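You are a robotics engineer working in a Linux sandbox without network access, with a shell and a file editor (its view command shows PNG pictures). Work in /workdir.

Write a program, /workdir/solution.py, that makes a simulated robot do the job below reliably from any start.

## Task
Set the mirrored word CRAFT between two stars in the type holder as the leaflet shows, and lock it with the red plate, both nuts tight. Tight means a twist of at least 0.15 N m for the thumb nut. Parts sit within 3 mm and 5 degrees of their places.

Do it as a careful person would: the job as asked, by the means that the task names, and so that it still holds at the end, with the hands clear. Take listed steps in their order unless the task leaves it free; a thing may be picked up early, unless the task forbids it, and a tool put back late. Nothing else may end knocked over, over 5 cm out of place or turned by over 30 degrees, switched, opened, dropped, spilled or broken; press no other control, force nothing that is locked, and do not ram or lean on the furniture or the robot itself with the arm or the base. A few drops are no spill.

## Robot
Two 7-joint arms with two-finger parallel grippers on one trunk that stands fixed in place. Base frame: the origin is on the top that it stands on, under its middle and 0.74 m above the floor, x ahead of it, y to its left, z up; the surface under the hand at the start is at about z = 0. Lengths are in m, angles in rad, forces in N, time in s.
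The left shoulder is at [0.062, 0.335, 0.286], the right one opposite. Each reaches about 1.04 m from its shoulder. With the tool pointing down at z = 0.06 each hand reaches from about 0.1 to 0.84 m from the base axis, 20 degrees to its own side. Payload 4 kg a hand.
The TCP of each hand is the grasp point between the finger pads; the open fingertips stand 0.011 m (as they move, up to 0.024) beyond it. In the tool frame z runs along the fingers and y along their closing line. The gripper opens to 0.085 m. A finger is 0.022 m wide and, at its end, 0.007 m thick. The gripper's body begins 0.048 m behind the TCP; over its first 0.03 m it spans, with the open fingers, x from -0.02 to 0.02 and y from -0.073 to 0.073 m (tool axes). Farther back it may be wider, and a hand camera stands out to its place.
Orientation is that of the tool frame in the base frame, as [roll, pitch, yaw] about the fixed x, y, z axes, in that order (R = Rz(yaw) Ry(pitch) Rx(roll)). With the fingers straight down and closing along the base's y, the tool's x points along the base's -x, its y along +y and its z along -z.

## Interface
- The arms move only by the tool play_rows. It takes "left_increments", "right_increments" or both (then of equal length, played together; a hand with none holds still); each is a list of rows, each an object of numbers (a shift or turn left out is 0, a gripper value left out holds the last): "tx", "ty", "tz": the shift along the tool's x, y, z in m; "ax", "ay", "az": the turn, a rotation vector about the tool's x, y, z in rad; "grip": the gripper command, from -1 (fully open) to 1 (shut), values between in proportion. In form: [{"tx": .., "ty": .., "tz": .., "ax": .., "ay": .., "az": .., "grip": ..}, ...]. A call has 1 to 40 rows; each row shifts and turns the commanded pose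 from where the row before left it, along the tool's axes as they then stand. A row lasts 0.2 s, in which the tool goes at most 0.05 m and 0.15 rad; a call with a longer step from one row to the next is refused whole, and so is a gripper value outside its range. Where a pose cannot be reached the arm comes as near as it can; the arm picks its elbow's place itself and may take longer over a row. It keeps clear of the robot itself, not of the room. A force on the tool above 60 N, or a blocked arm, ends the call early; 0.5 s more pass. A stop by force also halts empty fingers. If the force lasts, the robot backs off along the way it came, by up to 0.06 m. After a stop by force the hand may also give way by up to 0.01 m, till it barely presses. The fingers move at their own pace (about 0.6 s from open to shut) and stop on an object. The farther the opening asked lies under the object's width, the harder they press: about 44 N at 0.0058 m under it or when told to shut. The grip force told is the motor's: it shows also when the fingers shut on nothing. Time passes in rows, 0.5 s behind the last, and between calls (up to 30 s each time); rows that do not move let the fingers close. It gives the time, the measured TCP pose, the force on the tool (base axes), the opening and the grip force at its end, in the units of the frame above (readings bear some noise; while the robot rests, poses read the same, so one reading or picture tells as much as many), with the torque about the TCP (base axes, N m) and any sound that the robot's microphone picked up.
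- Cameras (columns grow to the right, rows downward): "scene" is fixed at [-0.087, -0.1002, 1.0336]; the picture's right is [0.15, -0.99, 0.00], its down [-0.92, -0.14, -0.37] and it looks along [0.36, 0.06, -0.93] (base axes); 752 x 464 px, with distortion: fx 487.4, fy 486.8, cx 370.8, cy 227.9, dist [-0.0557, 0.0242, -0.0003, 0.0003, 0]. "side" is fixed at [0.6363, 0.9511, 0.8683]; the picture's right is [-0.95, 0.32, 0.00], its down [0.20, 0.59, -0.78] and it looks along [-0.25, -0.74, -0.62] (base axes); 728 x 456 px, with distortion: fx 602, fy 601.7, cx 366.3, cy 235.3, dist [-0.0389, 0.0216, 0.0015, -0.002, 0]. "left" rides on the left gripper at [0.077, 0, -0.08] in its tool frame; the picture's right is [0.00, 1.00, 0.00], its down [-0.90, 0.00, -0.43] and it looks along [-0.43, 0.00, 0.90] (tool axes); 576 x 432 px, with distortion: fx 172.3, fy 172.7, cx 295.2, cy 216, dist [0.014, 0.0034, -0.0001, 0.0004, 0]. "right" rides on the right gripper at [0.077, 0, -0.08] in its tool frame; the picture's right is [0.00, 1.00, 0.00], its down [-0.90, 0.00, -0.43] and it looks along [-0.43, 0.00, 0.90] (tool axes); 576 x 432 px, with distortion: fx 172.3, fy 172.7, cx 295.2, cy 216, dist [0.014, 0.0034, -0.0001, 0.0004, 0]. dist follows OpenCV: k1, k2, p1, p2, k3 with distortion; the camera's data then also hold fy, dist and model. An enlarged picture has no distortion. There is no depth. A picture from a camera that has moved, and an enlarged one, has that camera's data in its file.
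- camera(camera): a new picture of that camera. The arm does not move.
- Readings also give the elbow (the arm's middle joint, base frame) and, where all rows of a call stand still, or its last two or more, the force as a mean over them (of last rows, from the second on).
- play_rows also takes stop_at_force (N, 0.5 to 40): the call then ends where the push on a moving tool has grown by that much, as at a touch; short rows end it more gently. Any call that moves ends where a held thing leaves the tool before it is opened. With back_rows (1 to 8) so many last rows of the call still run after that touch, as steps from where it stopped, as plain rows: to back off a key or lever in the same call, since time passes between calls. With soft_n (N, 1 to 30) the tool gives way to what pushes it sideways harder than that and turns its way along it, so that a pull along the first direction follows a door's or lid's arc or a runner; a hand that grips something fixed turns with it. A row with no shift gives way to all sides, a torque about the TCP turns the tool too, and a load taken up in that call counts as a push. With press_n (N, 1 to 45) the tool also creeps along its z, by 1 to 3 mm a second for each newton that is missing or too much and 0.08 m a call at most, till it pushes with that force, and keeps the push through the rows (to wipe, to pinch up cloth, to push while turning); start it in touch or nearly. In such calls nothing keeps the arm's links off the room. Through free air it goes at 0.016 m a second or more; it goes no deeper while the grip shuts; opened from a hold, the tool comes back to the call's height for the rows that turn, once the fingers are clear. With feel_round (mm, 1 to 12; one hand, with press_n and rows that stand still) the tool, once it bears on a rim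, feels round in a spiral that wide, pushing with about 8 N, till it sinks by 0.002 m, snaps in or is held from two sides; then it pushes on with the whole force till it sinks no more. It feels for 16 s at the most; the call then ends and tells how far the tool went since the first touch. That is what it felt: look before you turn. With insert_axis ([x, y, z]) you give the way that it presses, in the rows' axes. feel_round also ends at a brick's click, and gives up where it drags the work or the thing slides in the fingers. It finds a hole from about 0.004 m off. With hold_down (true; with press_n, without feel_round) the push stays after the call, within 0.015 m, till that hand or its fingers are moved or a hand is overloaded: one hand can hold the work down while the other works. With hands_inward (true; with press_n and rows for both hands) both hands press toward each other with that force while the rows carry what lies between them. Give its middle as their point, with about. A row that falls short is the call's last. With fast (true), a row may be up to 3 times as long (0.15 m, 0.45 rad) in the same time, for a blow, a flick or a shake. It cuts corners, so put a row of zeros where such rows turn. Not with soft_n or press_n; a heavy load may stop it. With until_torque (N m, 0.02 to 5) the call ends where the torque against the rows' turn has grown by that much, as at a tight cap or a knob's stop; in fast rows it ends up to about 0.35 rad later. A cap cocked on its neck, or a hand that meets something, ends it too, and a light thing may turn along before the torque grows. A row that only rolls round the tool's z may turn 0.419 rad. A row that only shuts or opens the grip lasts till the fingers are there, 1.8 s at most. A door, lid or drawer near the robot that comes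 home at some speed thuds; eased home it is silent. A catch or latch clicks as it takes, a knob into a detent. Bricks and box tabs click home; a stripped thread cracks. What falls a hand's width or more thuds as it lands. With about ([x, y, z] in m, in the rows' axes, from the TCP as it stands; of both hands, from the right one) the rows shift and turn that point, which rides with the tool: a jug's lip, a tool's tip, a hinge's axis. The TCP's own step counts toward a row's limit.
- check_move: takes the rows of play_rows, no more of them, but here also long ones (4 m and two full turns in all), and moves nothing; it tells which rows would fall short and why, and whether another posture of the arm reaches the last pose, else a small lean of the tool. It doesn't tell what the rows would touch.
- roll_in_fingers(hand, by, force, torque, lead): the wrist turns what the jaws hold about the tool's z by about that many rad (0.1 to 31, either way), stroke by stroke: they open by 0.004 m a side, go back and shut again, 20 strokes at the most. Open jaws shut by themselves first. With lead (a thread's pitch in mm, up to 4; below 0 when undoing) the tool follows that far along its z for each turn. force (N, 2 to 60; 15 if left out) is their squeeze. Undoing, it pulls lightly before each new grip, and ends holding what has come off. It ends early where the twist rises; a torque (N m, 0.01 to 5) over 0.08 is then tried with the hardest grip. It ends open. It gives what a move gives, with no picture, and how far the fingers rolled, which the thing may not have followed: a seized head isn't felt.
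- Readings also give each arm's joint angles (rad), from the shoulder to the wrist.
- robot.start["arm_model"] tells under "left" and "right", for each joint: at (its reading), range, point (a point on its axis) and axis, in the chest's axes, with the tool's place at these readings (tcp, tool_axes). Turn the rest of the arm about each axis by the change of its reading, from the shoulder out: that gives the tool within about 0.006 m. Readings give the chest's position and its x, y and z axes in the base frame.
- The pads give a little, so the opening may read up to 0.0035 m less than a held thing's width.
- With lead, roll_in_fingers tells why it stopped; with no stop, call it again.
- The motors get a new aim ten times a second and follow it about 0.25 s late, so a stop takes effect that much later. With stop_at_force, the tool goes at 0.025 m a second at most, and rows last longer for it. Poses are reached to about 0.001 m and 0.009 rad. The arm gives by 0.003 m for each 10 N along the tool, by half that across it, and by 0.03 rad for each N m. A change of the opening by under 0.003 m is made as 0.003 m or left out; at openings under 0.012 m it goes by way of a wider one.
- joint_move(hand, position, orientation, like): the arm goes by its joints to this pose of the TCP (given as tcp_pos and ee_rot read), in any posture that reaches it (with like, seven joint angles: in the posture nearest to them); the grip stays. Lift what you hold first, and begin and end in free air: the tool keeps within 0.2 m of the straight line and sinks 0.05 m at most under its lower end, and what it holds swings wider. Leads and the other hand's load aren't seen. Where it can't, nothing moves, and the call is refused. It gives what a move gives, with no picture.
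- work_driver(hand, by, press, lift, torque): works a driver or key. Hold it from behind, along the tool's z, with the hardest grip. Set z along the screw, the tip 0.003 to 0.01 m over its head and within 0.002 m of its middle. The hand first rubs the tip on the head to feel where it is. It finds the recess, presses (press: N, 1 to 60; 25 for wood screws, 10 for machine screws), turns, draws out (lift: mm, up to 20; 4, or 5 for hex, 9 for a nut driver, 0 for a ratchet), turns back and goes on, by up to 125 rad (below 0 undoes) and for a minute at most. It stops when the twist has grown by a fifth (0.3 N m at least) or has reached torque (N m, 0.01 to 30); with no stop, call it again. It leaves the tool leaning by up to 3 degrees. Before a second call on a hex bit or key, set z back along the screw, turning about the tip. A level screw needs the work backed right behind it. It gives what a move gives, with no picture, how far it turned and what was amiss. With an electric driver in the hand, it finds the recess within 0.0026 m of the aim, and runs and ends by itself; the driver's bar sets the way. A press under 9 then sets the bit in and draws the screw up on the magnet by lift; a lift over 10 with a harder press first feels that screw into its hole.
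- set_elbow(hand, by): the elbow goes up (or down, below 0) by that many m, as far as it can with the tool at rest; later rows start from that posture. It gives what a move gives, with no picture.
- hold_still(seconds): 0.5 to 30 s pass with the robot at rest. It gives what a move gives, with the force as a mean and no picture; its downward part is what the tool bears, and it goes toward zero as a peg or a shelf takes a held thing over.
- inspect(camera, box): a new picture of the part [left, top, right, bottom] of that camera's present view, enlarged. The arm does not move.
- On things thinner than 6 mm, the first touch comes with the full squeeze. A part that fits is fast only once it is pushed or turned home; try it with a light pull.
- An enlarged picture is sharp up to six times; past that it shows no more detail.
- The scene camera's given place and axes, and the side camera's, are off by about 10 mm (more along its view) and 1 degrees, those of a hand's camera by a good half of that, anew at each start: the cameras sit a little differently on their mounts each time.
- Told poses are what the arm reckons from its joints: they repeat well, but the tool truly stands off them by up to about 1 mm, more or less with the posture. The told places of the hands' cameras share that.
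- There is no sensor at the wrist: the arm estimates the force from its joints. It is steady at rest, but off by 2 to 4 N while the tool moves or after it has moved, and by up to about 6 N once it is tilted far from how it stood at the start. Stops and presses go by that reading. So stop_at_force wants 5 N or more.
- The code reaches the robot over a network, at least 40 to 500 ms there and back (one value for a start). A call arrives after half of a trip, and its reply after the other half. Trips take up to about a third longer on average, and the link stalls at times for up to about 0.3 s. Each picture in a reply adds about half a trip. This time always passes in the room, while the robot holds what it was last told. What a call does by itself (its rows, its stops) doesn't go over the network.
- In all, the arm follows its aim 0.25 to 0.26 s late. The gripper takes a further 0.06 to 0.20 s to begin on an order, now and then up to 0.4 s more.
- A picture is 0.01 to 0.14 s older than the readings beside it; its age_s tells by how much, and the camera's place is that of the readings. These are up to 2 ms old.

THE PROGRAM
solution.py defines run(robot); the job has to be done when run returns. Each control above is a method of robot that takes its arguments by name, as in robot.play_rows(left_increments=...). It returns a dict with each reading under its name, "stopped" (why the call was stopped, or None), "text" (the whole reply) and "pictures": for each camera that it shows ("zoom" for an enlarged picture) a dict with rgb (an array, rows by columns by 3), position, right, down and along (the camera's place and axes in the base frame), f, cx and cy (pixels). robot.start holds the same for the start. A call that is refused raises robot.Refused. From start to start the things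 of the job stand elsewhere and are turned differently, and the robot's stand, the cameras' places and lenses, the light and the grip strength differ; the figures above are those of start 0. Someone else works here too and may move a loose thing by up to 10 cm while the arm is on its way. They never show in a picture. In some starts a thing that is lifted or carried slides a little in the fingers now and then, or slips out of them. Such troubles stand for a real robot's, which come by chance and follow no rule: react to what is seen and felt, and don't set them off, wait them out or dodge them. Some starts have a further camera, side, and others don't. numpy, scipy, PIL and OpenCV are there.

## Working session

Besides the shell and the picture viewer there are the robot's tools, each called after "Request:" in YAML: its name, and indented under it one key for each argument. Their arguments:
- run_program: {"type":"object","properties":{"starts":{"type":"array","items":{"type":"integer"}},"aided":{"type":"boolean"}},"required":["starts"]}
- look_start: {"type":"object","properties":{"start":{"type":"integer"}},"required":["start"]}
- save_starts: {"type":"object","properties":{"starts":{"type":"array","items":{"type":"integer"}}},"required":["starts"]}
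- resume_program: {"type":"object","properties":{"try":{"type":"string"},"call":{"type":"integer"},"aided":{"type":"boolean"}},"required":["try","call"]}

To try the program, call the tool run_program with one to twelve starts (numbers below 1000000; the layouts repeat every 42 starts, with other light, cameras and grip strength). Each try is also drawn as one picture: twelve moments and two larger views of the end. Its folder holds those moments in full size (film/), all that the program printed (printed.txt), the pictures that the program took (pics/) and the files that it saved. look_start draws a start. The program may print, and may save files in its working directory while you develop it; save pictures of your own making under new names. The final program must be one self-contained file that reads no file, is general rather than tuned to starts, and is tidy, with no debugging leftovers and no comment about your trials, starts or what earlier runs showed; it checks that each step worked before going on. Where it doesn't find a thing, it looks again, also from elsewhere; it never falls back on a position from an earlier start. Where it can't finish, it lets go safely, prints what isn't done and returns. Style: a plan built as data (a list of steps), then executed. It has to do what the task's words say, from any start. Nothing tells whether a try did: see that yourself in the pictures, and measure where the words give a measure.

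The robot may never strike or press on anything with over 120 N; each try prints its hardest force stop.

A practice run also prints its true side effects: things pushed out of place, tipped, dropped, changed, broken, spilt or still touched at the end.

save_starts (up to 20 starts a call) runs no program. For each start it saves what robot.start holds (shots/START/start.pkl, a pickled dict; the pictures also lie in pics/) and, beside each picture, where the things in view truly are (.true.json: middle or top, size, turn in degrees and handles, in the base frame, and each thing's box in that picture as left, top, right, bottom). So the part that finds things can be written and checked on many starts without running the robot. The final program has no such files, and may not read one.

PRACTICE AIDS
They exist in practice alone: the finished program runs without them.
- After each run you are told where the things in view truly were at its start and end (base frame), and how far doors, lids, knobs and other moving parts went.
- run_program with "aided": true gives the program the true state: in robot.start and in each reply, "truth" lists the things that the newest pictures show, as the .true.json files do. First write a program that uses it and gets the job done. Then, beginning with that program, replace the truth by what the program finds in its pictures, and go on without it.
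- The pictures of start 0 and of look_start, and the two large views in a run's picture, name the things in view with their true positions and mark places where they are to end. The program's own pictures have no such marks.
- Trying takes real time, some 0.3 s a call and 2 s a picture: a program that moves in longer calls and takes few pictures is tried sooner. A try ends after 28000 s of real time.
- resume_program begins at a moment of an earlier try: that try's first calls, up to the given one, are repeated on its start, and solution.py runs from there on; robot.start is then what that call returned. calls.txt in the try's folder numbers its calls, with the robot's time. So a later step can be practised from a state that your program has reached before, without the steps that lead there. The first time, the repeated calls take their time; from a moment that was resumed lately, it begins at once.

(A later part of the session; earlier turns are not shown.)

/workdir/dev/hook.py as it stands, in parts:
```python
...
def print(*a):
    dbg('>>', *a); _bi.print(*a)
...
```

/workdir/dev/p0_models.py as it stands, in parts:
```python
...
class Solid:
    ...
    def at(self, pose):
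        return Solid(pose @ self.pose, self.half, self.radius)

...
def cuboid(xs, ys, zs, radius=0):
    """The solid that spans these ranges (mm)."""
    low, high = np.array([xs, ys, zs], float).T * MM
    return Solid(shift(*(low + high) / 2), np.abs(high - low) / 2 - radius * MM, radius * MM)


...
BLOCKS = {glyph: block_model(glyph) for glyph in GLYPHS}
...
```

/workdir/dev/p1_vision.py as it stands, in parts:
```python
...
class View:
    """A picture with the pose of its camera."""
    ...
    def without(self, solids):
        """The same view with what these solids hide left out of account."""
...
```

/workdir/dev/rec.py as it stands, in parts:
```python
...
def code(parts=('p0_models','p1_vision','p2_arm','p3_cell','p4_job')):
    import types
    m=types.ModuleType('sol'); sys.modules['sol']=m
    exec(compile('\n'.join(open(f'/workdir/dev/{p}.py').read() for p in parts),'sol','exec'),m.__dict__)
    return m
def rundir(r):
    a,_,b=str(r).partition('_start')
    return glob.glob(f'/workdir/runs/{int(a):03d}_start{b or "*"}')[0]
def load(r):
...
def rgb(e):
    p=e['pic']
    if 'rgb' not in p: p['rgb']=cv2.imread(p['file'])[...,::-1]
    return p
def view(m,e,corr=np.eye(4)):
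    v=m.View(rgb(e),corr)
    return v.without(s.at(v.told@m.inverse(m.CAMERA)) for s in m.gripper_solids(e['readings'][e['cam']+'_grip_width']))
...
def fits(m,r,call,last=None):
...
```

```bash
cd /workdir/dev; cat hook.py build.sh res.sh d.sh ed.py rec.py tint.py pm.py; ls; ls ../runs | tail -20
```

```text
# ---- development hooks (not part of the final program)
import pickle as _pk, time as _tm, traceback as _tb, builtins as _bi
np.set_printoptions(precision=2, suppress=True, linewidth=200)
_LOG, _TXT = [], []
_ST = dict(t=0.0, pic=0, call=0)
def dbg(*a):
    _TXT.append('[%3d %3d %5.1f] ' % (_ST['call'], _ST['pic'], _ST['t']) + ' '.join(str(x) for x in a))
def print(*a):
    dbg('>>', *a); _bi.print(*a)
def _p(p): return '(%.1f %.1f %.1f|%.1f)' % (*(p[:3, 3] * 1000), np.degrees(heading(p)))
def _s(a, b): return '[%.2f %.2f %.2f|%.1f %.1f %.1f]' % tuple(step_between(a, b) * 1000)
class _Rec:
    def __init__(s, r): s.r = r; s.start = r.start; s.Refused = r.Refused
    def __getattr__(s, n):
        def f(**k):
            try: rep = getattr(s.r, n)(**k)
            except s.r.Refused as e:
                _LOG.append((n, k, e.args)); dbg('REFUSED', n, e); raise
            _ST['call'] += 1; _ST['t'] = rep.get('time', _ST['t']); _ST['pic'] += bool(rep.get('pictures'))
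            c = dict(rep); c['pictures'] = {a: {x: y for x, y in b.items() if x != 'rgb'} for a, b in (rep.get('pictures') or {}).items()}
            _LOG.append((n, k, c))
            if n == 'check_move':
                if 'every row' not in rep['text']: dbg('check', rep['text'][:300].replace('\n', ' '))
            elif rep.get('stopped'): dbg('STOP', rep['stopped'])
            for line in rep['text'].splitlines():
                if 'sound' in line or 'heard' in line: dbg('SOUND', line)
            if n == 'roll_in_fingers': dbg('ROLL', {a: b for a, b in k.items()}, rep.get('fingers rolled'), rep.get('strokes'))
            return rep
        return f
def _wrap(o, n, after):
    f = getattr(o, n) if not isinstance(o, dict) else o[n]
    def g(*a, **k):
        t = _tm.time(); r = f(*a, **k); m = after(r, *a, **k)
        if m: dbg(n, m, '(%.1fs)' % (_tm.time() - t) if _tm.time() - t > 3 else '')
        return r
    o.__setitem__(n, g) if isinstance(o, dict) else setattr(o, n, g)
_G = globals()
import zlib as _zl
_FITS = []
_vi = View.__init__
def _vi2(s, *a): _vi(s, *a); s.idx = _ST['pic']
View.__init__ = _vi2
_fit0 = fit
def fit(views, edges, pose, spread, span=0.002):
    r = _fit0(views, edges, pose, spread, span)
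    _FITS.append((_ST['call'], [(v.idx, v.pose, _zl.compress(v.clear.astype(np.uint8).tobytes())) for v in views], edges.astype(np.float32), pose, spread, span, r[0], r[1]))
    return r
_wrap(_G, 'search', lambda r, v, m, guess, *a, **k: None if _ST.get('quiet') else '%s %.2f %s' % (m.name, r[0], _p(r[1])))
_wrap(_G, 'fit', lambda r, v, e, p, *a, **k: None if _ST.get('quiet') else 'sup %.2f n %s %s d%s' % (r[1], [(len(m.found), len(m.sought)) for m in r[2]], _p(r[0]), _s(p, r[0])))
_wrap(_G, 'spots', lambda r, v, m, *a: '%s %d' % (m.name, len(r)))
_wrap(_G, 'choose', lambda r, *a: '%s %s %s final %s q %s goal %s' % (r[0].model.name, _p(r[0].pose), r[1].side, r[2].final, r[1].posture(r[0].pose @ r[2].pose), _p(r[3])))
_wrap(_G, 'lower_onto', lambda r, c, a, s, m: 'left %.2f load in holder %s F %s' % (r * 1000, _s(c.one(HOLDER).pose @ s, a.load.pose), a.reading('wrist_force')))
_wrap(Cell, 'find_leaflet', lambda r, *a: '%.2f %s' % (r[0], _p(r[1])))
_rec0 = Cell.recognise
def _rec1(*a):
    _ST['quiet'] = True
    n = len(_FITS)
    try: return _rec0(*a)
    finally:
        _ST['quiet'] = False; dbg('  supports', sorted((round(float(f[-1]), 2) for f in _FITS[n:]), reverse=True))
Cell.recognise = _rec1
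_wrap(Cell, 'recognise', lambda r, *a: '%s %s' % (r.model.name, _p(r.pose)))
_wrap(Cell, 'calibrate', lambda r, c, a: '%s %s' % (a.side, _s(np.eye(4), a.correction)))
_wrap(Cell, 'measure_holder', lambda r, c, a: '%s %s seats %s' % (r, r and _p(c.one(HOLDER).pose), ' '.join(t.model.name + _p(t.seat) for t in c.seated())))
_wrap(Cell, 'measure_load', lambda r, c, a: 'hold %s w %.1f' % (_s(DOWN, a.hold), a.opening * 1000))
_wrap(Arm, 'travel', lambda r, a, g: '%s %s err %s j %s' % (a.side, _p(g @ DOWN), _s(g, a.pose), np.array(a.reading('joint angles'))))
_wrap(Arm, 'straight', lambda r, a, g, *x, **k: '%s %s err %s F %s' % (r, _p(g @ DOWN), _s(g, a.pose), a.reading('wrist_force')))
_wrap(Arm, 'grip', lambda r, a, w: '%.1f -> %.1f' % (w * 1000, a.opening * 1000))
_wrap(Cell, 'scan', lambda r, c, a: 'KNOWN ' + ' '.join(t.model.name + _p(t.pose) for t in c.things))
_MODELS = {m.name: m for m in (*BLOCKS.values(), SPOT, HOLDER, PLATE, REST, NUT, LEAFLET)}
def _save(cell, k):
    things = [{**t.__dict__, 'model': t.model.name} for t in cell.things]
    arms = [{a: b for a, b in arm.__dict__.items() if a not in ('cell', 'column', 'load')} for arm in cell.arms]
    rest = {a: b for a, b in cell.__dict__.items() if a not in ('robot', 'arms', 'things', 'active', 'readings')}
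    _pk.dump((things, arms, rest, cell.active and cell.active.side, cell.robot.start, {a: b for a, b in cell.readings.items() if a != 'pictures'}), open('state%d.pkl' % k, 'wb'))
    dbg('STEP', k, 'at call', _ST['call'])
def _load(cell, file):
    things, arms, rest, active, start, readings = _pk.load(open(file, 'rb'))
    cell.things = [Thing(**{**t, 'model': _MODELS[t['model']]}) for t in things]
    for arm, d in zip(cell.arms, arms): arm.__dict__.update(d)
    cell.__dict__.update(rest); cell.readings.update(readings)
    cell.active = next((a for a in cell.arms if a.side == active), None)
def _step(k, f):
    def g(cell, *a):
        if _ST.get('resume'): _load(cell, _ST.pop('resume'))
        if k not in _ST: _ST[k] = 1; _save(cell, k)
        return f(cell, *a)
    return g
PLAN = [(s[0], _step(k, s[1]), *s[2:]) for k, s in enumerate(PLAN)]
_run = run
def run(robot):
    t = _tm.time(); rec = _Rec(robot)
    if _ST.get('resume'): rec.start = _pk.load(open(_ST['resume'], 'rb'))[4]
    try: _run(rec)
    except Exception: print(_tb.format_exc())
    finally:
        _bi.print('real time %.0f, sim %.0f, calls %d, pictures %d' % (_tm.time() - t, _ST['t'], _ST['call'], _ST['pic']))
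        open('dbg.txt', 'w').write('\n'.join(_TXT) + '\n'); _pk.dump((rec.start, _LOG), open('log.pkl', 'wb')); _pk.dump(_FITS, open('fits.pkl', 'wb'))
#!/bin/bash
# build.sh [extra files]: solution.py = parts + extras
cd /workdir/dev; cat p0_models.py p1_vision.py p2_arm.py p3_cell.py p4_job.py "$@" > ../solution.py; python3 -m py_compile ../solution.py; rm -rf ../__pycache__; wc -l ../solution.py
#!/bin/bash
# res.sh run step [end]: build a program that goes on from that step of that run; prints the call number
d=$(ls -d /workdir/runs/0*$1* | grep -E "runs/0*$1(_|$)" | head -1)
cat > /workdir/dev/xr.py <<X
_ST['resume'] = '$d/state$2.pkl'
PLAN = PLAN[$2:${3}]
X
/workdir/dev/build.sh hook.py xr.py
c=$(grep "STEP $2 " $d/dbg.txt | awk '{print $NF}'); own=$(tail -1 $d/dbg.txt | tr -d '[' | awk '{print $1}'); all=$(wc -l < $d/calls.txt)
echo "$(basename $d) call $((c + all - own))"
#!/bin/bash
# d.sh run[_startS] from to [regex]
f=$(ls -d /workdir/runs/0*$1* | grep -E "runs/0*$1(_|$)" | head -1)/dbg.txt
awk -F'[][]' -v a=${2:-0} -v b=${3:-99999} '{split($2,x," "); if (x[1]>=a && x[1]<=b) print}' $f | grep -E "${4:-.}" | cut -c1-${W:-180}
def sub(f,a,b,n=1):
    f='/workdir/dev/'+{'0':'p0_models.py','1':'p1_vision.py','2':'p2_arm.py','3':'p3_cell.py','4':'p4_job.py','h':'hook.py'}[str(f)]
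    s=open(f).read(); assert s.count(a)>=1,(f,a); open(f,'w').write(s.replace(a,b) if n==0 else s.replace(a,b,n))
def between(f,a,b,new):
    f='/workdir/dev/'+{'0':'p0_models.py','1':'p1_vision.py','2':'p2_arm.py','3':'p3_cell.py','4':'p4_job.py','h':'hook.py'}[str(f)]
    s=open(f).read(); i=s.index(a); j=s.index(b,i+1) if b else len(s); open(f,'w').write(s[:i]+new+s[j:])
import pickle, glob, cv2, json, numpy as np, os, sys
np.set_printoptions(precision=2, suppress=True, linewidth=200)
def code(parts=('p0_models','p1_vision','p2_arm','p3_cell','p4_job')):
    import types
    m=types.ModuleType('sol'); sys.modules['sol']=m
    exec(compile('\n'.join(open(f'/workdir/dev/{p}.py').read() for p in parts),'sol','exec'),m.__dict__)
    return m
def rundir(r):
    a,_,b=str(r).partition('_start')
    return glob.glob(f'/workdir/runs/{int(a):03d}_start{b or "*"}')[0]
def load(r):
    d=rundir(r)
    st,log=pickle.load(open(d+'/log.pkl','rb'))
    files=sorted((f for f in glob.glob(d+'/pics/*.png') if not os.path.basename(f).startswith('000_')),key=lambda f:int(os.path.basename(f).split('_')[0]))
    out=[]; rd=dict(st); k=0
    for n,kw,rep in log:
        if not isinstance(rep,dict): continue
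        if n not in('camera','inspect','check_move'): rd=dict(rd); rd.update(rep)
        for name,p in rep['pictures'].items():
            p=dict(p); p['file']=files[k]; k+=1
            out.append(dict(method=n,cam=kw['camera'],kw=kw,pic=p,readings=rd,truth=rep.get('truth')))
    return st,out
def rgb(e):
    p=e['pic']
    if 'rgb' not in p: p['rgb']=cv2.imread(p['file'])[...,::-1]
    return p
def view(m,e,corr=np.eye(4)):
    v=m.View(rgb(e),corr)
    return v.without(s.at(v.told@m.inverse(m.CAMERA)) for s in m.gripper_solids(e['readings'][e['cam']+'_grip_width']))
def P(m,p): return '(%.1f %.1f %.1f|%.1f)' % (*(p[:3, 3] * 1000), np.degrees(m.heading(p)))
def draw(m,v,edges,pose,marks=None,k=2):
    im=cv2.resize(np.ascontiguousarray(v.rgb[...,::-1]*(0.5+0.5*v.clear[...,None])).astype(np.uint8),None,fx=k,fy=k,interpolation=cv2.INTER_CUBIC)
    f=lambda p:tuple(int(x) for x in np.round(((p+0.5)*k-0.5)*16))
    a=v.pixels(m.carry(pose,edges[:,:3]-edges[:,3:6])); b=v.pixels(m.carry(pose,edges[:,:3]+edges[:,3:6]))
    facing=((v.pose[:3,3]-m.carry(pose,edges[:,:3]))*(edges[:,6:9]@pose[:3,:3].T)).sum(1)*edges[:,12]>=0
    for p,q in zip(a[facing],b[facing]): cv2.line(im,f(np.clip(p,-999,2999)),f(np.clip(q,-999,2999)),(0,255,0),1,cv2.LINE_AA,4)
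    if marks is not None:
        for p in marks.pixels: cv2.circle(im,f(p),24,(0,0,255),-1,cv2.LINE_AA,4)
    return im
def fits(m,r,call,last=None):
    import zlib
    st,L=load(r); out=[]
    for c,vs,edges,pose,spread,span,res,sup in pickle.load(open(rundir(r)+'/fits.pkl','rb')):
        if call<=c<=(last or call):
            views=[]
            for idx,vp,z in vs:
                v=m.View(rgb(L[idx-1])); v.pose=vp; v.clear=np.frombuffer(zlib.decompress(z),np.uint8).reshape(v.clear.shape).copy(); views.append(v)
            out.append(dict(call=c,views=views,edges=edges.astype(float),pose=pose,spread=spread,span=span,res=res,sup=sup))
    return out
import sys; sys.path.insert(0,'/workdir/dev')
from rec import *
rows=[]
for run,idx in [a.split(':') for a in sys.argv[1:]]:
    st,E=load(run); e=E[int(idx)-1]; im=rgb(e)['rgb'].astype(np.float32)
    L=np.log(cv2.GaussianBlur(im,(0,0),1)+15)
    y=L[...,1]-L[...,2]; r=L[...,0]-L[...,1]; l=L.mean(2)
    g=lambda a,lo,hi: cv2.applyColorMap(np.clip((a-lo)/(hi-lo)*255,0,255).astype(np.uint8),cv2.COLORMAP_TURBO)
    rows.append(cv2.resize(np.hstack([im[...,::-1].astype(np.uint8),g(y,0,1),g(r,0,1),g(l-np.percentile(l,70),-1.6,0)]),None,fx=0.66,fy=0.66,interpolation=cv2.INTER_AREA))
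cv2.imwrite('/workdir/v/a.png',np.vstack(rows))
# pm.py run cols idx... : montage of pictures by the hook's count
import sys; sys.path.insert(0,'/workdir/dev')
from rec import *
st,L=load(sys.argv[1]); n=int(sys.argv[2]); ims=[]
for k in sys.argv[3:]:
    im=cv2.resize(cv2.imread(L[int(k)-1]['pic']['file']),(512,384),interpolation=cv2.INTER_AREA); cv2.putText(im,k,(5,18),0,0.6,(0,255,255),2); ims.append(im)
while len(ims)%n: ims.append(0*ims[0])
cv2.imwrite('/workdir/v/a.png',np.vstack([np.hstack(ims[i:i+n]) for i in range(0,len(ims),n)]))
bak
build.sh
cal1.py
d.sh
e1.py
e2.py
e3.py
e4.py
ed.py
hook.py
lg.py
m.py
meas.py
mont.py
p0_models.py
p1_vision.py
p2_arm.py
p3_cell.py
p4_job.py
pm.py
rec.py
res.sh
sf.py
summ.py
t1.py
t10.py
t2.py
t3.py
t4.py
t5.py
t6.py
t7.py
t8.py
t8.txt
t9.py
t_avg.py
t_mask.py
t_wide.py
tint.py
x1.py
xe.py
xlib.py
xr.py
xs.py
024_start6
024_start7
024_start8
024_start9
025_start3
026_start4
027_start3
028_start4
029_start101
029_start102
029_start103
029_start105
029_start106
029_start107
029_start108
029_start9
029_start96
029_start97
029_start98
029_start99
```

```bash
cd /workdir/dev; cat t5.py t6.py; cat ../runs/029_start105/printed.txt | tail -30; ls ../runs/029_start105; cat ../shots/3/pics/*scene*.true.json | head -80
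```

```text
import sys, time, pickle; sys.path.insert(0,'/workdir/dev')
from rec import *
import glob, json
m=code()
def things(s):
    T={}
    for f in glob.glob(f'/workdir/shots/{s}/**/*.true.json',recursive=True):
        d=json.load(open(f)); d=d if isinstance(d,list) else d.get('things',d)
        for t in d: T[(t['name'],tuple(t['centre']))]=t
    return list(T.values())
class R:
    def __init__(s,k): s.start=pickle.load(open(f'/workdir/shots/{k}/start.pkl','rb'))
def cell_for(s):
    c=m.Cell(R(s))
    for t in things(s):
        n=t['name']; p=m.shift(*t['centre'][:2])@m.turn(z=np.radians(t['yaw']))
        if n=='type holder': c.things.append(m.Thing(m.HOLDER,p@m.shift(-0.0605)))
        elif n=='keeper plate': c.things.append(m.Thing(m.PLATE,m.raised(p,0.012))); c.things.append(m.Thing(m.REST,p))
        elif n=='thumb nut': c.things.append(m.Thing(m.NUT,m.shift(*t['centre'][:2])))
        elif n=='leaflet': c.things.append(m.Thing(m.LEAFLET,p@m.shift(0,-0.02)))
        elif 'type block' in n: c.things.append(m.Thing(m.BLOCKS['*' if 'star' in n else n.split()[1].upper()],p))
    return c
if __name__=='__main__':
  for s in map(int,sys.argv[1:]):
    c=cell_for(s); out=[]; t0=time.time()
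    jobs=[(m.BLOCKS[g],[m.block_seat(i)]) for i,g in enumerate(m.WORD[::-1])]+[(m.PLATE,[m.shift(z=.02)@m.turn(z=y) for y in (0,np.pi)])]
    jobs+=[(m.NUT,[m.shift(e*.102,0,.0325)@m.turn(z=y) for y in np.arange(12)*np.pi/6]) for e in (-1,1)]
    for model,seats in jobs:
        if not c.loose(model) or not c.all(m.HOLDER): out.append(model.name+':unseen'); continue
        w=model.name+':'
        try:
            for _ in range(3):
                th,arm,grip,goal=m.choose(c,model,seats); c.active=arm
                st=m.picking_strain(c,arm,th,th.pose,grip); w+=arm.side[0]
                if grip.final:
                    st2=m.placing_strain(c,arm,th,grip,goal); w+='' if max(st,st2)<1 else '(%.1f,%.1f)'%(st,st2)
                    th.seat=goal; th.pose=c.one(m.HOLDER).pose@goal; break
                w+='[%d]>'%np.degrees(arm.posture(th.pose@grip.pose)[4]); th.pose=goal
        except m.Setback as e: w+='FAIL'
        out.append(w)
    print(s,' '.join(out),'%.0fs'%(time.time()-t0),flush=True)
import sys; sys.path.insert(0,'/workdir/dev')
from t5 import *
def why(c,th,top=6):
    res=[]
    for arm in c.arms:
        for g in m.grips_for(th.model):
            tool=th.pose@g.pose; ob=c.obstacles(arm,[th],other_parked=True); solids,berths=zip(*ob)
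            q=np.array([arm.posture(p) for p in (tool,m.raised(tool,m.HOVER))])
            lim,gap=arm.slack(q,solids,m.hand_balls(g.width+0.014))
            room=(gap/berths).min(0)
            res.append((min(lim.min()/0.06,room.min()-0.25),arm.side,np.round(q[0],2),g.width,'lim',lim.min(0).argmin(),round(lim.min(),3),'solid',room.argmin(),np.round(gap[:,room.argmin()],3)))
    for r in sorted(res,key=lambda r:-r[0])[:top]: print(*r)
c=cell_for(3); c.things=[t for t in c.things if t.model.name not in 'TFA']; why(c,c.one(m.BLOCKS['R']),10)
c=cell_for(20); c.things=[t for t in c.things if t.model.name not in 'TFARC*']; why(c,min(c.all(m.NUT),key=lambda t:t.pose[0,3]),10)
Done: find the leaflet
Setback in 'find the parts': block * is no longer where it was
Done: find the parts
Done: set block 1, *
Done: set block 2, T
Setback in 'set block 3, F': the F slipped out of the fingers
Setback in 'set block 3, F': not everything that is needed can be found
Setback in 'set block 3, F': not everything that is needed can be found
Setback in 'set block 3, F': not everything that is needed can be found
Setback in 'set block 3, F': not everything that is needed can be found
Setback in 'set block 3, F': not everything that is needed can be found
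Done: take the hands away
Not done: set block 3, F; set block 4, A; set block 5, R; set block 6, C; set block 7, *; lay the plate on; put a nut on the stud at the free end; tighten the nut at the free end; put a nut on the stud at the handle; tighten the nut at the handle
real time 910, sim 900, calls 496, pictures 179
calls.txt
dbg.txt
film
film.png
fits.pkl
log.pkl
pics
printed.txt
solution.py
state0.pkl
state1.pkl
state14.pkl
state2.pkl
state3.pkl
state4.pkl
{"time_s": 0.0, "things": [{"name": "type holder", "centre": [0.27, 0.039, 0.019], "size": [0.358, 0.056, 0.038], "yaw": -90.0, "tilt": 0, "foot_top_z": [0.0, 0.038], "box": [325, 176, 460, 252]}, {"name": "star type block", "centre": [0.169, 0.368, 0.014], "size": [0.016, 0.03, 0.028], "yaw": -159.0, "tilt": 0, "foot_top_z": [0.0, 0.028], "box": [284, 300, 298, 314]}, {"name": "letter t type block", "centre": [0.43, 0.123, 0.014], "size": [0.018, 0.03, 0.028], "yaw": -178.0, "tilt": 0, "foot_top_z": [0.0, 0.028], "box": [330, 161, 344, 175]}, {"name": "letter f type block", "centre": [0.417, 0.225, 0.014], "size": [0.017, 0.03, 0.028], "yaw": -160.0, "tilt": 0, "foot_top_z": [0.0, 0.028], "box": [296, 183, 309, 197]}, {"name": "letter a type block", "centre": [0.139, 0.035, 0.014], "size": [0.022, 0.03, 0.028], "yaw": -19.0, "tilt": 0, "foot_top_z": [0.0, 0.028], "box": [414, 250, 428, 262]}, {"name": "letter r type block", "centre": [0.065, 0.072, 0.014], "size": [0.02, 0.03, 0.028], "yaw": -74.0, "tilt": 0, "foot_top_z": [0.0, 0.028], "box": [415, 283, 430, 298]}, {"name": "letter c type block", "centre": [0.223, 0.268, 0.014], "size": [0.019, 0.03, 0.028], "yaw": -85.0, "tilt": 0, "foot_top_z": [0.0, 0.028], "box": [314, 260, 326, 276]}, {"name": "star type block", "centre": [0.354, 0.08, 0.014], "size": [0.016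, 0.03, 0.028], "yaw": 178.0, "tilt": 0, "foot_top_z": [0.0, 0.028], "box": [359, 181, 373, 193]}, {"name": "keeper plate", "centre": [0.379, -0.084, 0.015], "size": [0.232, 0.044, 0.006], "yaw": -107.0, "tilt": 0, "foot_top_z": [0.012, 0.018], "box": [373, 136, 465, 166]}, {"name": "thumb nut", "centre": [0.186, -0.004, 0.006], "size": [0.025, 0.024, 0.012], "yaw": -84.0, "tilt": 0, "foot_top_z": [0.0, 0.012], "box": [421, 227, 431, 237]}, {"name": "thumb nut", "centre": [0.286, -0.216, 0.006], "size": [0.025, 0.024, 0.012], "yaw": -80.0, "tilt": 0, "foot_top_z": [0.0, 0.012], "box": [475, 156, 487, 167]}, {"name": "leaflet", "centre": [0.589, 0.127, 0.133], "size": [0.42, 0.193, 0.265], "yaw": -99.0, "tilt": 0, "foot_top_z": [0.0, 0.265], "box": [206, 9, 397, 171]}, {"name": "letter l type block", "centre": [0.34, 0.37, 0.014], "size": [0.015, 0.03, 0.028], "yaw": -87.0, "tilt": 0, "foot_top_z": [0.0, 0.028], "box": [255, 237, 268, 251]}, {"name": "letter k type block", "centre": [0.27, 0.31, 0.014], "size": [0.021, 0.03, 0.028], "yaw": -93.0, "tilt": 0, "foot_top_z": [0.0, 0.028], "box": [289, 251, 303, 265]}, {"name": "plate rest", "centre": [0.379, -0.084, 0.006], "size": [0.184, 0.064, 0.012], "yaw": -107.0, "tilt": 0, "foot_top_z": [0.0, 0.012], "box": [381, 134, 457, 170]}]}
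```

```bash
cd /workdir/dev; python3 tint.py 29_start105:57 29_start105:58 29_start108:63 29_start106:73
```

```text
(no output)
```

View /workdir/v/a.png

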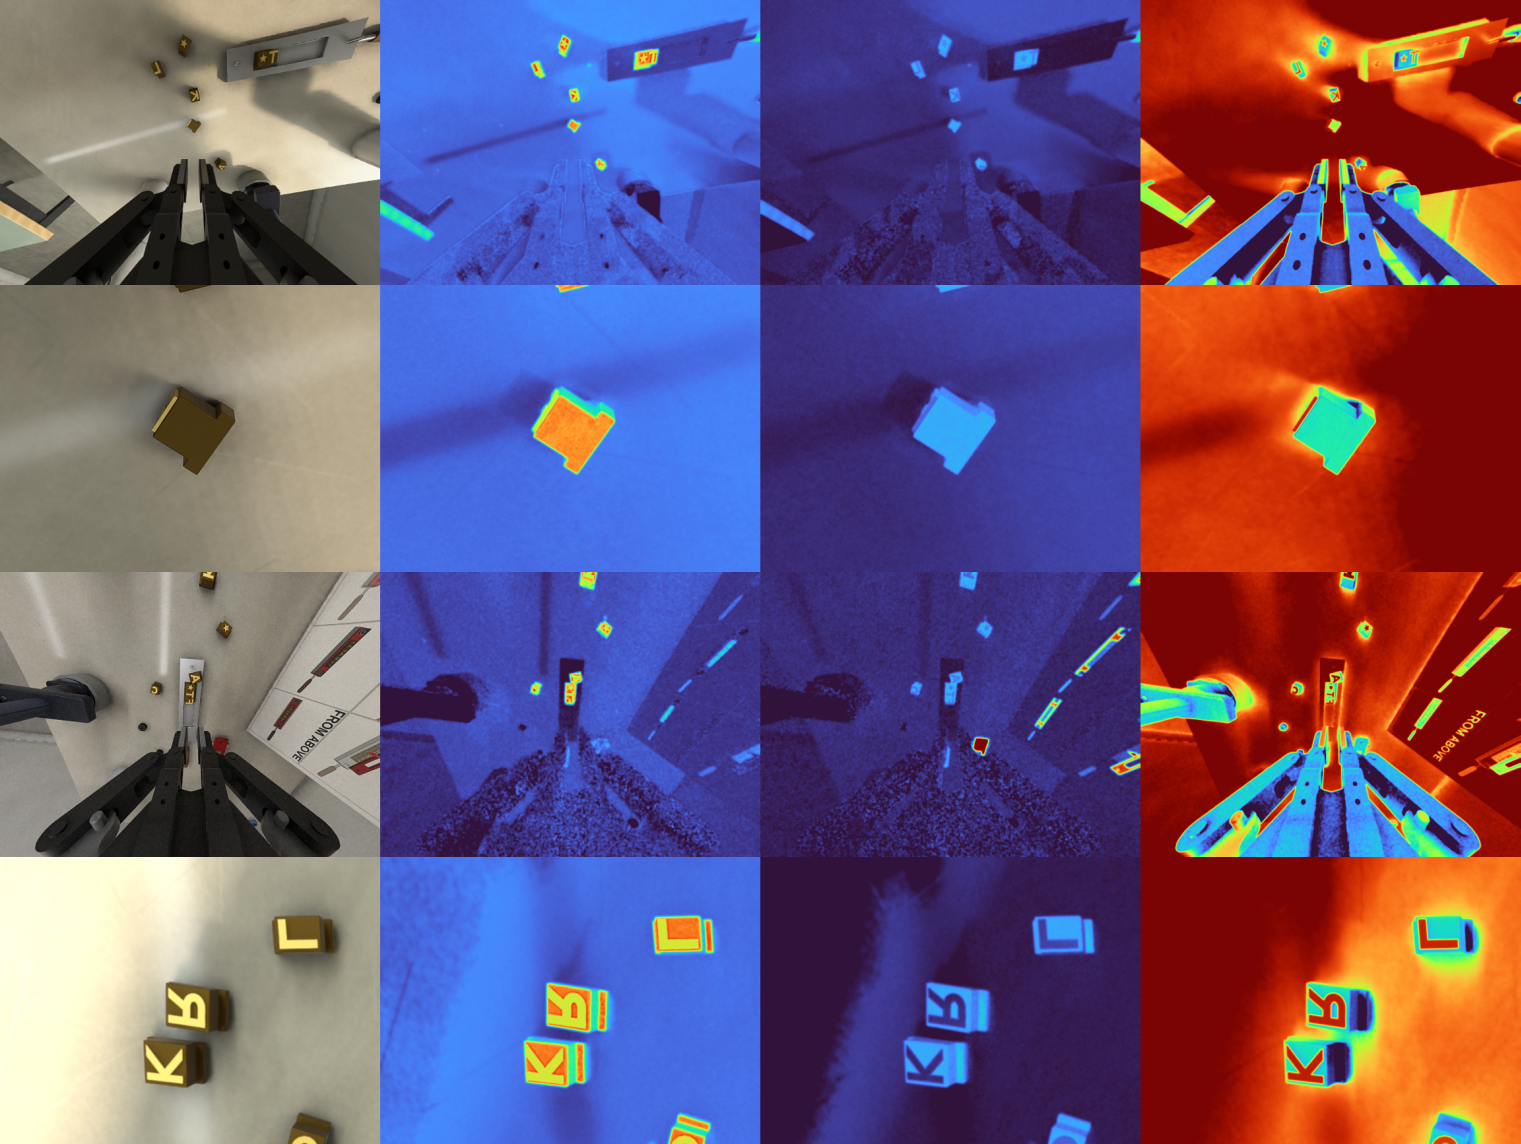

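```bash
cd /workdir/dev; cp -r /workdir/dev/p*_*.py bak/; mkdir -p bak/029; cp p0_models.py p1_vision.py p2_arm.py p3_cell.py p4_job.py hook.py bak/029/
cat > t11.py <<'E'
import sys; sys.path.insert(0,'/workdir/dev')
from rec import *
import zlib
m=code()
runs=[os.path.basename(d) for d in sorted(glob.glob('/workdir/runs/02[49]_start*'))]
sig={len(b.edges):b for b in m.BLOCKS.values()}
def kind(edges):
    for mod in (*m.BLOCKS.values(),m.NUT,m.PLATE):
        if edges.shape==mod.edges.shape and np.allclose(edges,mod.edges,atol=1e-6): return mod
for r in runs:
    st,L=load(r); F=pickle.load(open(rundir(r)+'/fits.pkl','rb'))
    wide=[e for e in L if e['method']=='camera' and e['cam'] in('left','right')]
    out={}
    for c,vs,edges,pose,spread,span,res,sup in F:
        mod=kind(edges)
        if mod is None or sup<0.75: continue
        idx,vp,z=vs[0]; e=L[idx-1]
        v=m.View(rgb(e)); v.pose=vp; v.clear=np.frombuffer(zlib.decompress(z),np.uint8).reshape(v.clear.shape).copy()
        if mod is m.NUT: ins=[m.cuboid((-8,8),(-8,8),(1,11)).at(res)]
        elif mod is m.PLATE: ins=[m.cuboid((-114,114),(s*13,s*21),(1,5)).at(res) for s in(-1,1)]
        else: ins=[m.replace(s,radius=-0.0008).at(res) for s in mod.solids]
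        inside=(v.without(ins).clear==0)&(v.clear>0)
        outside=(v.without([m.replace(s,radius=0.001).at(res) for s in mod.solids]).clear>0)&(v.without([m.replace(s,radius=0.008).at(res) for s in mod.solids]).clear==0)
        T=np.log(cv2.GaussianBlur(v.rgb,(0,0),1.5)+15)
        k='block' if mod.name in m.BLOCKS else mod.name
        f={'block':T[...,1]-T[...,2],'plate':T[...,0]-T[...,1],'nut':T[...,0]}[k]
        o=out.setdefault((k,e['cam']),([],[])); o[0].append(f[inside][::7]); o[1].append(f[outside][::7])
    for (k,cam),(a,b) in sorted(out.items()):
        W=[e for e in wide if e['cam']==cam][:6]; ref=[]
        for e in W:
            v=view(m,e); T=np.log(v.rgb+15); med=np.median(T[v.clear>0],0); ref.append({'block':med[1]-med[2],'plate':med[0]-med[1],'nut':med[0]}[k])
        print(r,k,cam[0],'in',np.percentile(np.concatenate(a),[1,5,20,50,80,95,99]),'out',np.percentile(np.concatenate(b),[1,5,20,50,80,95,99]),'ref %.2f..%.2f'%(min(ref),max(ref)))
E
python3 t11.py | sort -k2,2 -s | cut -c1-170
```

```text
024_start10 block l in [0.27 0.42 0.6  0.71 0.78 0.81 0.84] out [0.05 0.06 0.14 0.15 0.16 0.17 0.17] ref 0.14..0.17
024_start10 block r in [0.22 0.54 0.63 0.72 0.77 0.81 0.84] out [0.04 0.06 0.09 0.13 0.14 0.17 0.32] ref 0.13..0.14
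024_start11 block l in [0.25 0.46 0.59 0.67 0.74 0.8  0.85] out [0.03 0.03 0.11 0.12 0.14 0.75 0.82] ref 0.11..0.14
024_start11 block r in [0.35 0.47 0.59 0.65 0.74 0.78 0.82] out [0.02 0.03 0.06 0.11 0.12 0.2  0.29] ref 0.09..0.10
024_start3 block l in [0.19 0.32 0.52 0.65 0.74 0.79 0.82] out [0.04 0.07 0.09 0.09 0.1  0.11 0.17] ref 0.09..0.09
024_start3 block r in [0.36 0.49 0.6  0.66 0.77 0.83 0.87] out [0.04 0.06 0.1  0.13 0.14 0.24 0.3 ] ref 0.13..0.14
024_start4 block l in [0.28 0.48 0.59 0.69 0.75 0.8  0.84] out [0.03 0.04 0.12 0.13 0.15 0.75 0.83] ref 0.12..0.13
024_start4 block r in [0.38 0.53 0.6  0.69 0.76 0.81 0.85] out [0.03 0.04 0.1  0.13 0.14 0.32 0.82] ref 0.12..0.13
024_start6 block l in [0.25 0.35 0.51 0.65 0.73 0.8  0.83] out [0.08 0.08 0.12 0.13 0.13 0.14 0.69] ref 0.11..0.14
024_start6 block r in [0.44 0.51 0.57 0.65 0.69 0.74 0.8 ] out [-0.    0.    0.05  0.1   0.11  0.71  0.77] ref 0.07..0.08
024_start7 block l in [0.27 0.45 0.6  0.71 0.77 0.82 0.92] out [0.01 0.04 0.12 0.13 0.15 0.77 0.83] ref 0.12..0.13
024_start7 block r in [0.37 0.52 0.65 0.73 0.78 0.84 0.89] out [0.03 0.05 0.1  0.14 0.16 0.3  0.81] ref 0.13..0.14
024_start8 block l in [0.29 0.49 0.59 0.65 0.73 0.79 0.83] out [0.02 0.02 0.11 0.13 0.15 0.21 0.29] ref 0.10..0.13
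024_start8 block r in [0.38 0.48 0.56 0.63 0.73 0.79 0.83] out [0.01 0.02 0.08 0.12 0.14 0.2  0.26] ref 0.10..0.11
024_start9 block l in [0.23 0.3  0.48 0.61 0.7  0.75 0.78] out [0.09 0.09 0.09 0.1  0.1  0.11 0.11] ref 0.08..0.10
029_start101 block l in [0.3  0.47 0.6  0.74 0.81 0.85 0.88] out [0.08 0.08 0.17 0.18 0.19 0.2  0.35] ref 0.17..0.19
029_start101 block r in [0.37 0.54 0.66 0.74 0.82 0.88 0.93] out [0.1  0.11 0.18 0.21 0.22 0.26 0.86] ref 0.20..0.20
029_start102 block l in [0.25 0.44 0.58 0.68 0.72 0.75 0.78] out [0.02 0.02 0.09 0.11 0.11 0.12 0.15] ref 0.09..0.10
029_start102 block r in [0.34 0.55 0.62 0.71 0.76 0.81 0.85] out [0.04 0.05 0.11 0.13 0.15 0.22 0.31] ref 0.13..0.14
029_start103 block l in [0.36 0.57 0.65 0.75 0.82 0.86 0.9 ] out [0.07 0.09 0.17 0.21 0.24 0.34 0.87] ref 0.18..0.18
029_start103 block r in [0.3  0.55 0.63 0.74 0.79 0.84 0.87] out [0.04 0.06 0.1  0.16 0.2  0.26 0.37] ref 0.13..0.14
029_start105 block l in [0.26 0.38 0.58 0.69 0.74 0.78 0.84] out [0.02 0.02 0.12 0.13 0.17 0.19 0.61] ref 0.12..0.14
029_start105 block r in [0.24 0.44 0.55 0.67 0.83 0.85 0.86] out [0.08 0.11 0.12 0.13 0.16 0.19 0.2 ] ref 0.11..0.13
029_start106 block l in [0.22 0.34 0.55 0.64 0.74 0.78 0.87] out [0.02 0.05 0.09 0.12 0.14 0.33 0.72] ref 0.11..0.13
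029_start106 block r in [0.31 0.5  0.57 0.65 0.74 0.8  0.85] out [0.09 0.1  0.11 0.12 0.6  0.75 0.8 ] ref 0.09..0.10
029_start107 block l in [0.31 0.48 0.59 0.66 0.74 0.78 0.82] out [0.02 0.04 0.08 0.11 0.12 0.23 0.3 ] ref 0.10..0.11
029_start107 block r in [0.26 0.45 0.58 0.67 0.74 0.79 0.83] out [0.01 0.02 0.05 0.1  0.12 0.22 0.29] ref 0.08..0.08
029_start108 block l in [0.19 0.25 0.46 0.56 0.67 0.71 0.74] out [0.02 0.03 0.07 0.07 0.08 0.09 0.1 ] ref 0.06..0.08
029_start108 block r in [0.23 0.43 0.52 0.62 0.72 0.78 0.81] out [-0.01  0.01  0.07  0.08  0.09  0.13  0.55] ref 0.07..0.09
029_start9 block l in [0.22 0.45 0.56 0.66 0.71 0.76 0.8 ] out [-0.01  0.    0.09  0.1   0.11  0.35  0.73] ref 0.08..0.09
029_start9 block r in [0.32 0.5  0.6  0.68 0.73 0.78 0.83] out [0.01 0.04 0.1  0.11 0.12 0.2  0.28] ref 0.11..0.12
029_start96 block l in [0.27 0.43 0.57 0.64 0.72 0.77 0.81] out [-0.01  0.02  0.08  0.09  0.1   0.17  0.28] ref 0.08..0.09
029_start96 block r in [0.31 0.47 0.57 0.65 0.72 0.77 0.82] out [-0.    0.01  0.05  0.1   0.11  0.28  0.7 ] ref 0.08..0.09
029_start97 block l in [0.2  0.29 0.48 0.61 0.7  0.77 0.88] out [-0.03  0.02  0.04  0.05  0.06  0.09  0.24] ref 0.04..0.05
029_start97 block r in [0.22 0.52 0.58 0.68 0.75 0.82 0.91] out [-0.01 -0.    0.07  0.09  0.11  0.13  0.64] ref 0.07..0.10
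029_start98 block l in [0.13 0.32 0.57 0.7  0.79 0.83 0.86] out [0.05 0.07 0.12 0.13 0.14 0.18 0.73] ref 0.13..0.13
029_start98 block r in [0.28 0.46 0.58 0.65 0.74 0.79 0.83] out [-0.    0.01  0.07  0.09  0.11  0.22  0.28] ref 0.06..0.09
029_start99 block l in [0.32 0.5  0.61 0.69 0.76 0.82 0.86] out [0.04 0.06 0.12 0.14 0.15 0.24 0.32] ref 0.12..0.13
029_start99 block r in [0.26 0.49 0.6  0.68 0.74 0.79 0.83] out [0.01 0.05 0.09 0.11 0.12 0.2  0.3 ] ref 0.10..0.11
024_start10 nut l in [2.94 3.13 3.47 3.7  4.14 4.39 4.71] out [4.36 4.65 4.95 5.1  5.18 5.29 5.43] ref 4.99..5.21
024_start10 nut r in [3.02 3.12 3.75 4.07 4.1  4.11 4.12] out [4.54 4.77 4.91 4.95 4.98 5.   5.  ] ref 4.98..5.12
024_start11 nut l in [3.07 3.23 3.71 3.96 4.07 4.15 4.19] out [4.14 4.39 4.75 4.95 5.08 5.2  5.39] ref 5.06..5.21
024_start11 nut r in [3.07 3.23 3.78 4.15 4.19 4.21 4.22] out [4.76 4.9  5.   5.05 5.09 5.11 5.12] ref 5.18..5.24
024_start3 nut l in [2.88 3.42 3.67 3.88 4.16 4.19 4.2 ] out [4.68 4.93 5.04 5.09 5.13 5.14 5.15] ref 5.07..5.11
024_start3 nut r in [3.1  3.38 3.79 3.99 4.08 4.15 4.69] out [4.68 4.82 5.01 5.09 5.13 5.19 5.25] ref 5.12..5.26
024_start4 nut l in [3.12 3.31 3.73 4.02 4.2  4.38 4.4 ] out [4.27 4.66 4.91 5.12 5.21 5.34 5.48] ref 5.18..5.26
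024_start4 nut r in [2.94 3.45 3.74 4.25 4.27 4.28 4.28] out [4.74 4.89 5.   5.05 5.07 5.09 5.1 ] ref 5.10..5.17
024_start6 nut l in [2.87 3.47 3.58 4.05 4.14 4.15 4.16] out [4.88 4.95 5.03 5.09 5.12 5.13 5.13] ref 5.05..5.19
024_start6 nut r in [3.1  3.23 3.65 3.86 3.99 4.07 4.12] out [4.12 4.18 4.65 4.94 5.06 5.27 5.37] ref 5.13..5.16
024_start7 nut l in [2.98 3.29 3.6  3.79 3.99 4.09 4.46] out [4.86 4.97 5.14 5.21 5.27 5.33 5.38] ref 5.33..5.40
024_start7 nut r in [2.86 3.3  3.67 4.11 4.13 4.15 4.16] out [4.91 5.02 5.09 5.13 5.16 5.18 5.18] ref 5.20..5.27
024_start8 nut l in [3.41 3.57 3.72 3.74 3.76 3.92 3.97] out [4.72 4.8  4.87 4.91 4.94 4.98 5.01] ref 5.10..5.25
024_start8 nut r in [3.03 3.3  3.48 3.55 3.75 3.95 4.1 ] out [4.42 4.5  4.7  4.86 5.07 5.17 5.21] ref 5.13..5.18
024_start9 nut l in [2.97 3.33 3.43 3.81 4.06 4.09 4.11] out [4.58 4.73 4.83 4.91 4.94 4.96 4.96] ref 5.00..5.15
029_start101 nut l in [2.89 3.04 3.44 3.49 3.53 3.72 3.88] out [4.57 4.65 4.71 4.8  4.88 4.94 4.96] ref 5.00..5.13
029_start101 nut r in [2.9  3.15 3.33 3.45 3.57 3.75 3.9 ] out [4.23 4.41 4.63 4.81 5.01 5.11 5.12] ref 5.09..5.17
029_start102 nut l in [2.93 3.1  3.33 3.48 3.73 4.02 4.36] out [4.36 4.55 4.7  4.87 4.98 5.02 5.09] ref 5.03..5.20
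029_start102 nut r in [2.89 3.37 3.92 3.96 4.   4.13 4.28] out [4.71 4.84 4.97 5.06 5.1  5.11 5.13] ref 5.16..5.21
029_start103 nut l in [3.17 3.41 3.58 3.91 4.07 4.16 4.28] out [4.63 4.75 5.06 5.32 5.39 5.44 5.45] ref 4.96..5.20
029_start103 nut r in [3.17 3.29 3.37 3.63 3.88 4.07 4.41] out [4.66 4.8  4.99 5.43 5.48 5.49 5.5 ] ref 5.10..5.12
029_start106 nut r in [3.01 3.17 3.72 4.11 4.25 4.26 4.27] out [4.62 4.78 4.88 4.95 4.99 5.05 5.07] ref 4.95..5.14
029_start107 nut l in [2.83 3.04 3.44 3.47 3.51 3.75 3.87] out [4.51 4.58 4.65 4.72 4.8  4.83 4.85] ref 5.11..5.20
029_start107 nut r in [2.9  3.05 3.14 3.53 4.   4.28 4.33] out [4.6  4.7  4.87 5.01 5.08 5.21 5.27] ref 5.09..5.14
029_start108 nut r in [2.86 3.18 3.56 4.03 4.11 4.13 4.14] out [4.62 4.8  4.9  4.95 4.98 4.99 5.01] ref 5.02..5.11
029_start9 nut l in [3.01 3.18 3.61 3.79 4.04 4.19 4.24] out [4.37 4.55 4.76 4.93 5.02 5.17 5.32] ref 5.00..5.10
029_start9 nut r in [2.95 3.07 3.71 4.11 4.12 4.13 4.14] out [4.78 4.88 4.98 5.04 5.08 5.1  5.11] ref 4.94..5.08
029_start96 nut l in [2.94 3.23 3.54 3.58 3.63 3.84 3.98] out [4.62 4.69 4.78 4.84 4.9  4.95 4.97] ref 5.11..5.22
029_start96 nut r in [2.87 3.06 3.17 3.45 3.94 4.26 4.3 ] out [4.55 4.77 4.9  4.95 4.99 5.17 5.28] ref 5.03..5.13
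029_start97 nut l in [3.24 3.39 3.49 3.84 4.06 4.27 4.41] out [4.74 4.9  5.11 5.24 5.32 5.46 5.58] ref 5.32..5.49
029_start97 nut r in [2.96 3.41 3.83 4.12 4.5  4.53 4.53] out [4.79 5.01 5.13 5.19 5.23 5.27 5.29] ref 5.20..5.36
029_start98 nut l in [3.08 3.38 3.5  3.7  3.98 4.1  4.17] out [3.91 4.73 5.06 5.18 5.24 5.27 5.31] ref 5.22..5.34
029_start99 nut l in [3.14 3.4  3.75 4.07 4.2  4.33 4.36] out [4.81 4.91 5.03 5.19 5.29 5.39 5.55] ref 5.19..5.32
029_start99 nut r in [3.04 3.27 3.68 3.84 4.04 4.43 4.92] out [4.7  4.79 4.93 5.11 5.19 5.39 5.49] ref 5.23..5.24
024_start11 plate l in [0.84 0.96 1.02 1.07 1.1  1.12 1.13] out [0.01 0.02 0.03 0.04 0.05 0.17 0.23] ref 0.02..0.05
024_start3 plate l in [0.57 0.75 0.99 1.04 1.06 1.07 1.08] out [-0.02 -0.01 -0.01 -0.    0.02  0.13  0.17] ref -0.02..-0.01
024_start3 plate r in [0.87 1.05 1.08 1.1  1.11 1.12 1.13] out [-0.01 -0.01  0.    0.01  0.02  0.18  0.23] ref 0.01..0.02
024_start4 plate l in [0.59 0.8  1.05 1.1  1.12 1.14 1.14] out [0.06 0.06 0.07 0.07 0.09 0.2  0.22] ref 0.06..0.06
024_start4 plate r in [0.96 1.09 1.13 1.14 1.15 1.16 1.17] out [0.03 0.04 0.05 0.06 0.07 0.19 0.26] ref 0.05..0.06
024_start6 plate l in [0.75 1.01 1.08 1.12 1.14 1.15 1.15] out [0.01 0.02 0.05 0.06 0.07 0.19 0.28] ref 0.04..0.07
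024_start7 plate l in [0.77 0.89 1.07 1.12 1.13 1.14 1.15] out [0.05 0.05 0.06 0.07 0.09 0.21 0.25] ref 0.05..0.05
024_start7 plate r in [0.91 0.94 1.02 1.11 1.14 1.16 1.16] out [0.05 0.05 0.06 0.06 0.08 0.22 0.27] ref 0.06..0.07
024_start8 plate l in [0.99 1.01 1.05 1.09 1.12 1.13 1.14] out [0.05 0.05 0.05 0.06 0.11 0.27 0.28] ref 0.04..0.05
024_start9 plate l in [0.71 0.81 0.95 1.   1.02 1.05 1.08] out [0.   0.   0.01 0.01 0.04 0.15 0.18] ref -0.01..0.01
029_start101 plate l in [0.99 1.02 1.06 1.11 1.14 1.16 1.19] out [0.07 0.07 0.08 0.08 0.1  0.23 0.32] ref 0.08..0.09
029_start102 plate l in [0.54 0.73 1.   1.05 1.08 1.09 1.1 ] out [0.04 0.04 0.05 0.05 0.07 0.18 0.2 ] ref 0.03..0.04
029_start102 plate r in [0.91 1.08 1.13 1.15 1.16 1.17 1.18] out [0.04 0.05 0.06 0.07 0.08 0.22 0.28] ref 0.06..0.07
029_start103 plate l in [0.93 1.11 1.15 1.18 1.2  1.25 1.33] out [0.07 0.09 0.11 0.13 0.16 0.28 0.33] ref 0.10..0.11
029_start105 plate l in [0.77 0.85 0.97 1.   1.03 1.05 1.16] out [0.04 0.05 0.05 0.08 0.15 0.21 0.24] ref 0.05..0.05
029_start106 plate l in [0.64 0.76 0.97 1.04 1.07 1.08 1.09] out [0.01 0.01 0.01 0.02 0.04 0.15 0.16] ref 0.01..0.02
029_start107 plate l in [0.95 0.98 1.05 1.09 1.12 1.14 1.15] out [0.04 0.05 0.05 0.05 0.06 0.19 0.2 ] ref 0.05..0.06
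029_start107 plate r in [0.8  0.87 1.02 1.06 1.09 1.11 1.12] out [-0.   -0.    0.    0.01  0.05  0.14  0.18] ref -0.01..0.00
029_start9 plate l in [0.67 0.78 0.95 1.   1.03 1.04 1.08] out [0.   0.   0.01 0.01 0.04 0.15 0.17] ref 0.00..0.01
029_start9 plate r in [0.8  0.84 0.93 1.03 1.06 1.08 1.09] out [-0.    0.    0.01  0.01  0.01  0.15  0.19] ref 0.00..0.03
029_start96 plate l in [0.87 0.9  0.98 1.05 1.07 1.09 1.1 ] out [-0.02  0.    0.01  0.01  0.02  0.17  0.22] ref 0.00..0.02
029_start97 plate l in [0.57 0.76 1.   1.04 1.07 1.08 1.09] out [-0.01 -0.01 -0.01 -0.    0.02  0.13  0.18] ref -0.02..-0.01
029_start97 plate r in [0.95 0.98 1.02 1.07 1.09 1.1  1.11] out [-0.   -0.    0.02  0.03  0.03  0.04  0.04] ref 0.01..0.03
029_start98 plate l in [0.81 1.04 1.15 1.17 1.18 1.2  1.21] out [0.06 0.07 0.07 0.08 0.09 0.19 0.22] ref 0.07..0.07
029_start99 plate l in [0.94 0.96 1.01 1.07 1.1  1.12 1.13] out [0.04 0.04 0.04 0.05 0.1  0.24 0.26] ref 0.04..0.05
029_start99 plate r in [0.84 0.94 1.08 1.12 1.14 1.15 1.16] out [0.04 0.04 0.05 0.05 0.07 0.18 0.19] ref 0.04..0.05
```

```bash
cd /workdir/dev; cat > tint.py <<'E'
import sys; sys.path.insert(0,'/workdir/dev')
from rec import *
rows=[]
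for run,idx in [a.split(':') for a in sys.argv[1:]]:
    st,E=load(run); e=E[int(idx)-1]; im=cv2.resize(rgb(e)['rgb'],(576,432),interpolation=cv2.INTER_AREA).astype(np.float32)
    L=cv2.GaussianBlur(np.log(im+15),(0,0),0.7)
    g=lambda w: cv2.cvtColor(((np.clip(L@np.float32(w[:3])+w[3],-1,1)+1)*127).astype(np.uint8),cv2.COLOR_GRAY2BGR)
    rows.append(cv2.resize(np.hstack([im[...,::-1].astype(np.uint8),g((-1,10,-10,.9)),g((-8,0,3,22.5))]),None,fx=0.9,fy=0.9,interpolation=cv2.INTER_AREA))
cv2.imwrite('/workdir/v/a.png',np.vstack(rows))
E
python3 - <<'E'
import sys; sys.path.insert(0,'/workdir/dev')
from rec import *
for r in ('29_start103','29_start98'):
    st,L=load(r); print(r,[(i+1,e['cam'][0]) for i,e in enumerate(L) if e['method']=='camera'], L[-1]['pic']['file'], cv2.imread(L[-1]['pic']['file']).shape)
E
grep -h "STEP 1[0-4]" ../runs/029_start103/dbg.txt ../runs/029_start98/dbg.txt; grep -h "slipped" ../runs/029_start98/dbg.txt
```

```text
29_start103 [(1, 's'), (2, 's'), (3, 'l'), (4, 'r'), (5, 'l'), (13, 'l'), (28, 'r'), (97, 'l')] /workdir/runs/029_start103/pics/506_zoom.png (435, 576, 3)
29_start98 [(1, 's'), (2, 's'), (3, 'l'), (4, 'r'), (5, 'l'), (15, 'l'), (34, 'r'), (37, 'l'), (38, 'r'), (39, 'l'), (59, 'r'), (95, 'l'), (105, 'r'), (108, 'r'), (111, 'l'), (113, 'l')] /workdir/runs/029_start98/pics/605_zoom.png (435, 576, 3)
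[329 107 375.6] STEP 10 at call 329
[354 112 403.0] STEP 11 at call 354
[431 115 562.1] STEP 12 at call 431
[455 120 594.4] STEP 13 at call 455
[532 123 755.5] STEP 14 at call 532
[406 123 535.0] STEP 10 at call 406
[430 128 563.4] STEP 11 at call 430
[509 131 734.5] STEP 12 at call 509
[549 137 792.2] STEP 13 at call 549
[626 140 945.5] STEP 14 at call 626
[173  58 247.6] >> Setback in 'set block 3, F': the F slipped out of the fingers
[318  94 427.7] >> Setback in 'set block 7, *': the * slipped out of the fingers
[364 107 483.8] >> Setback in 'lay the plate on': the plate slipped out of the fingers
```

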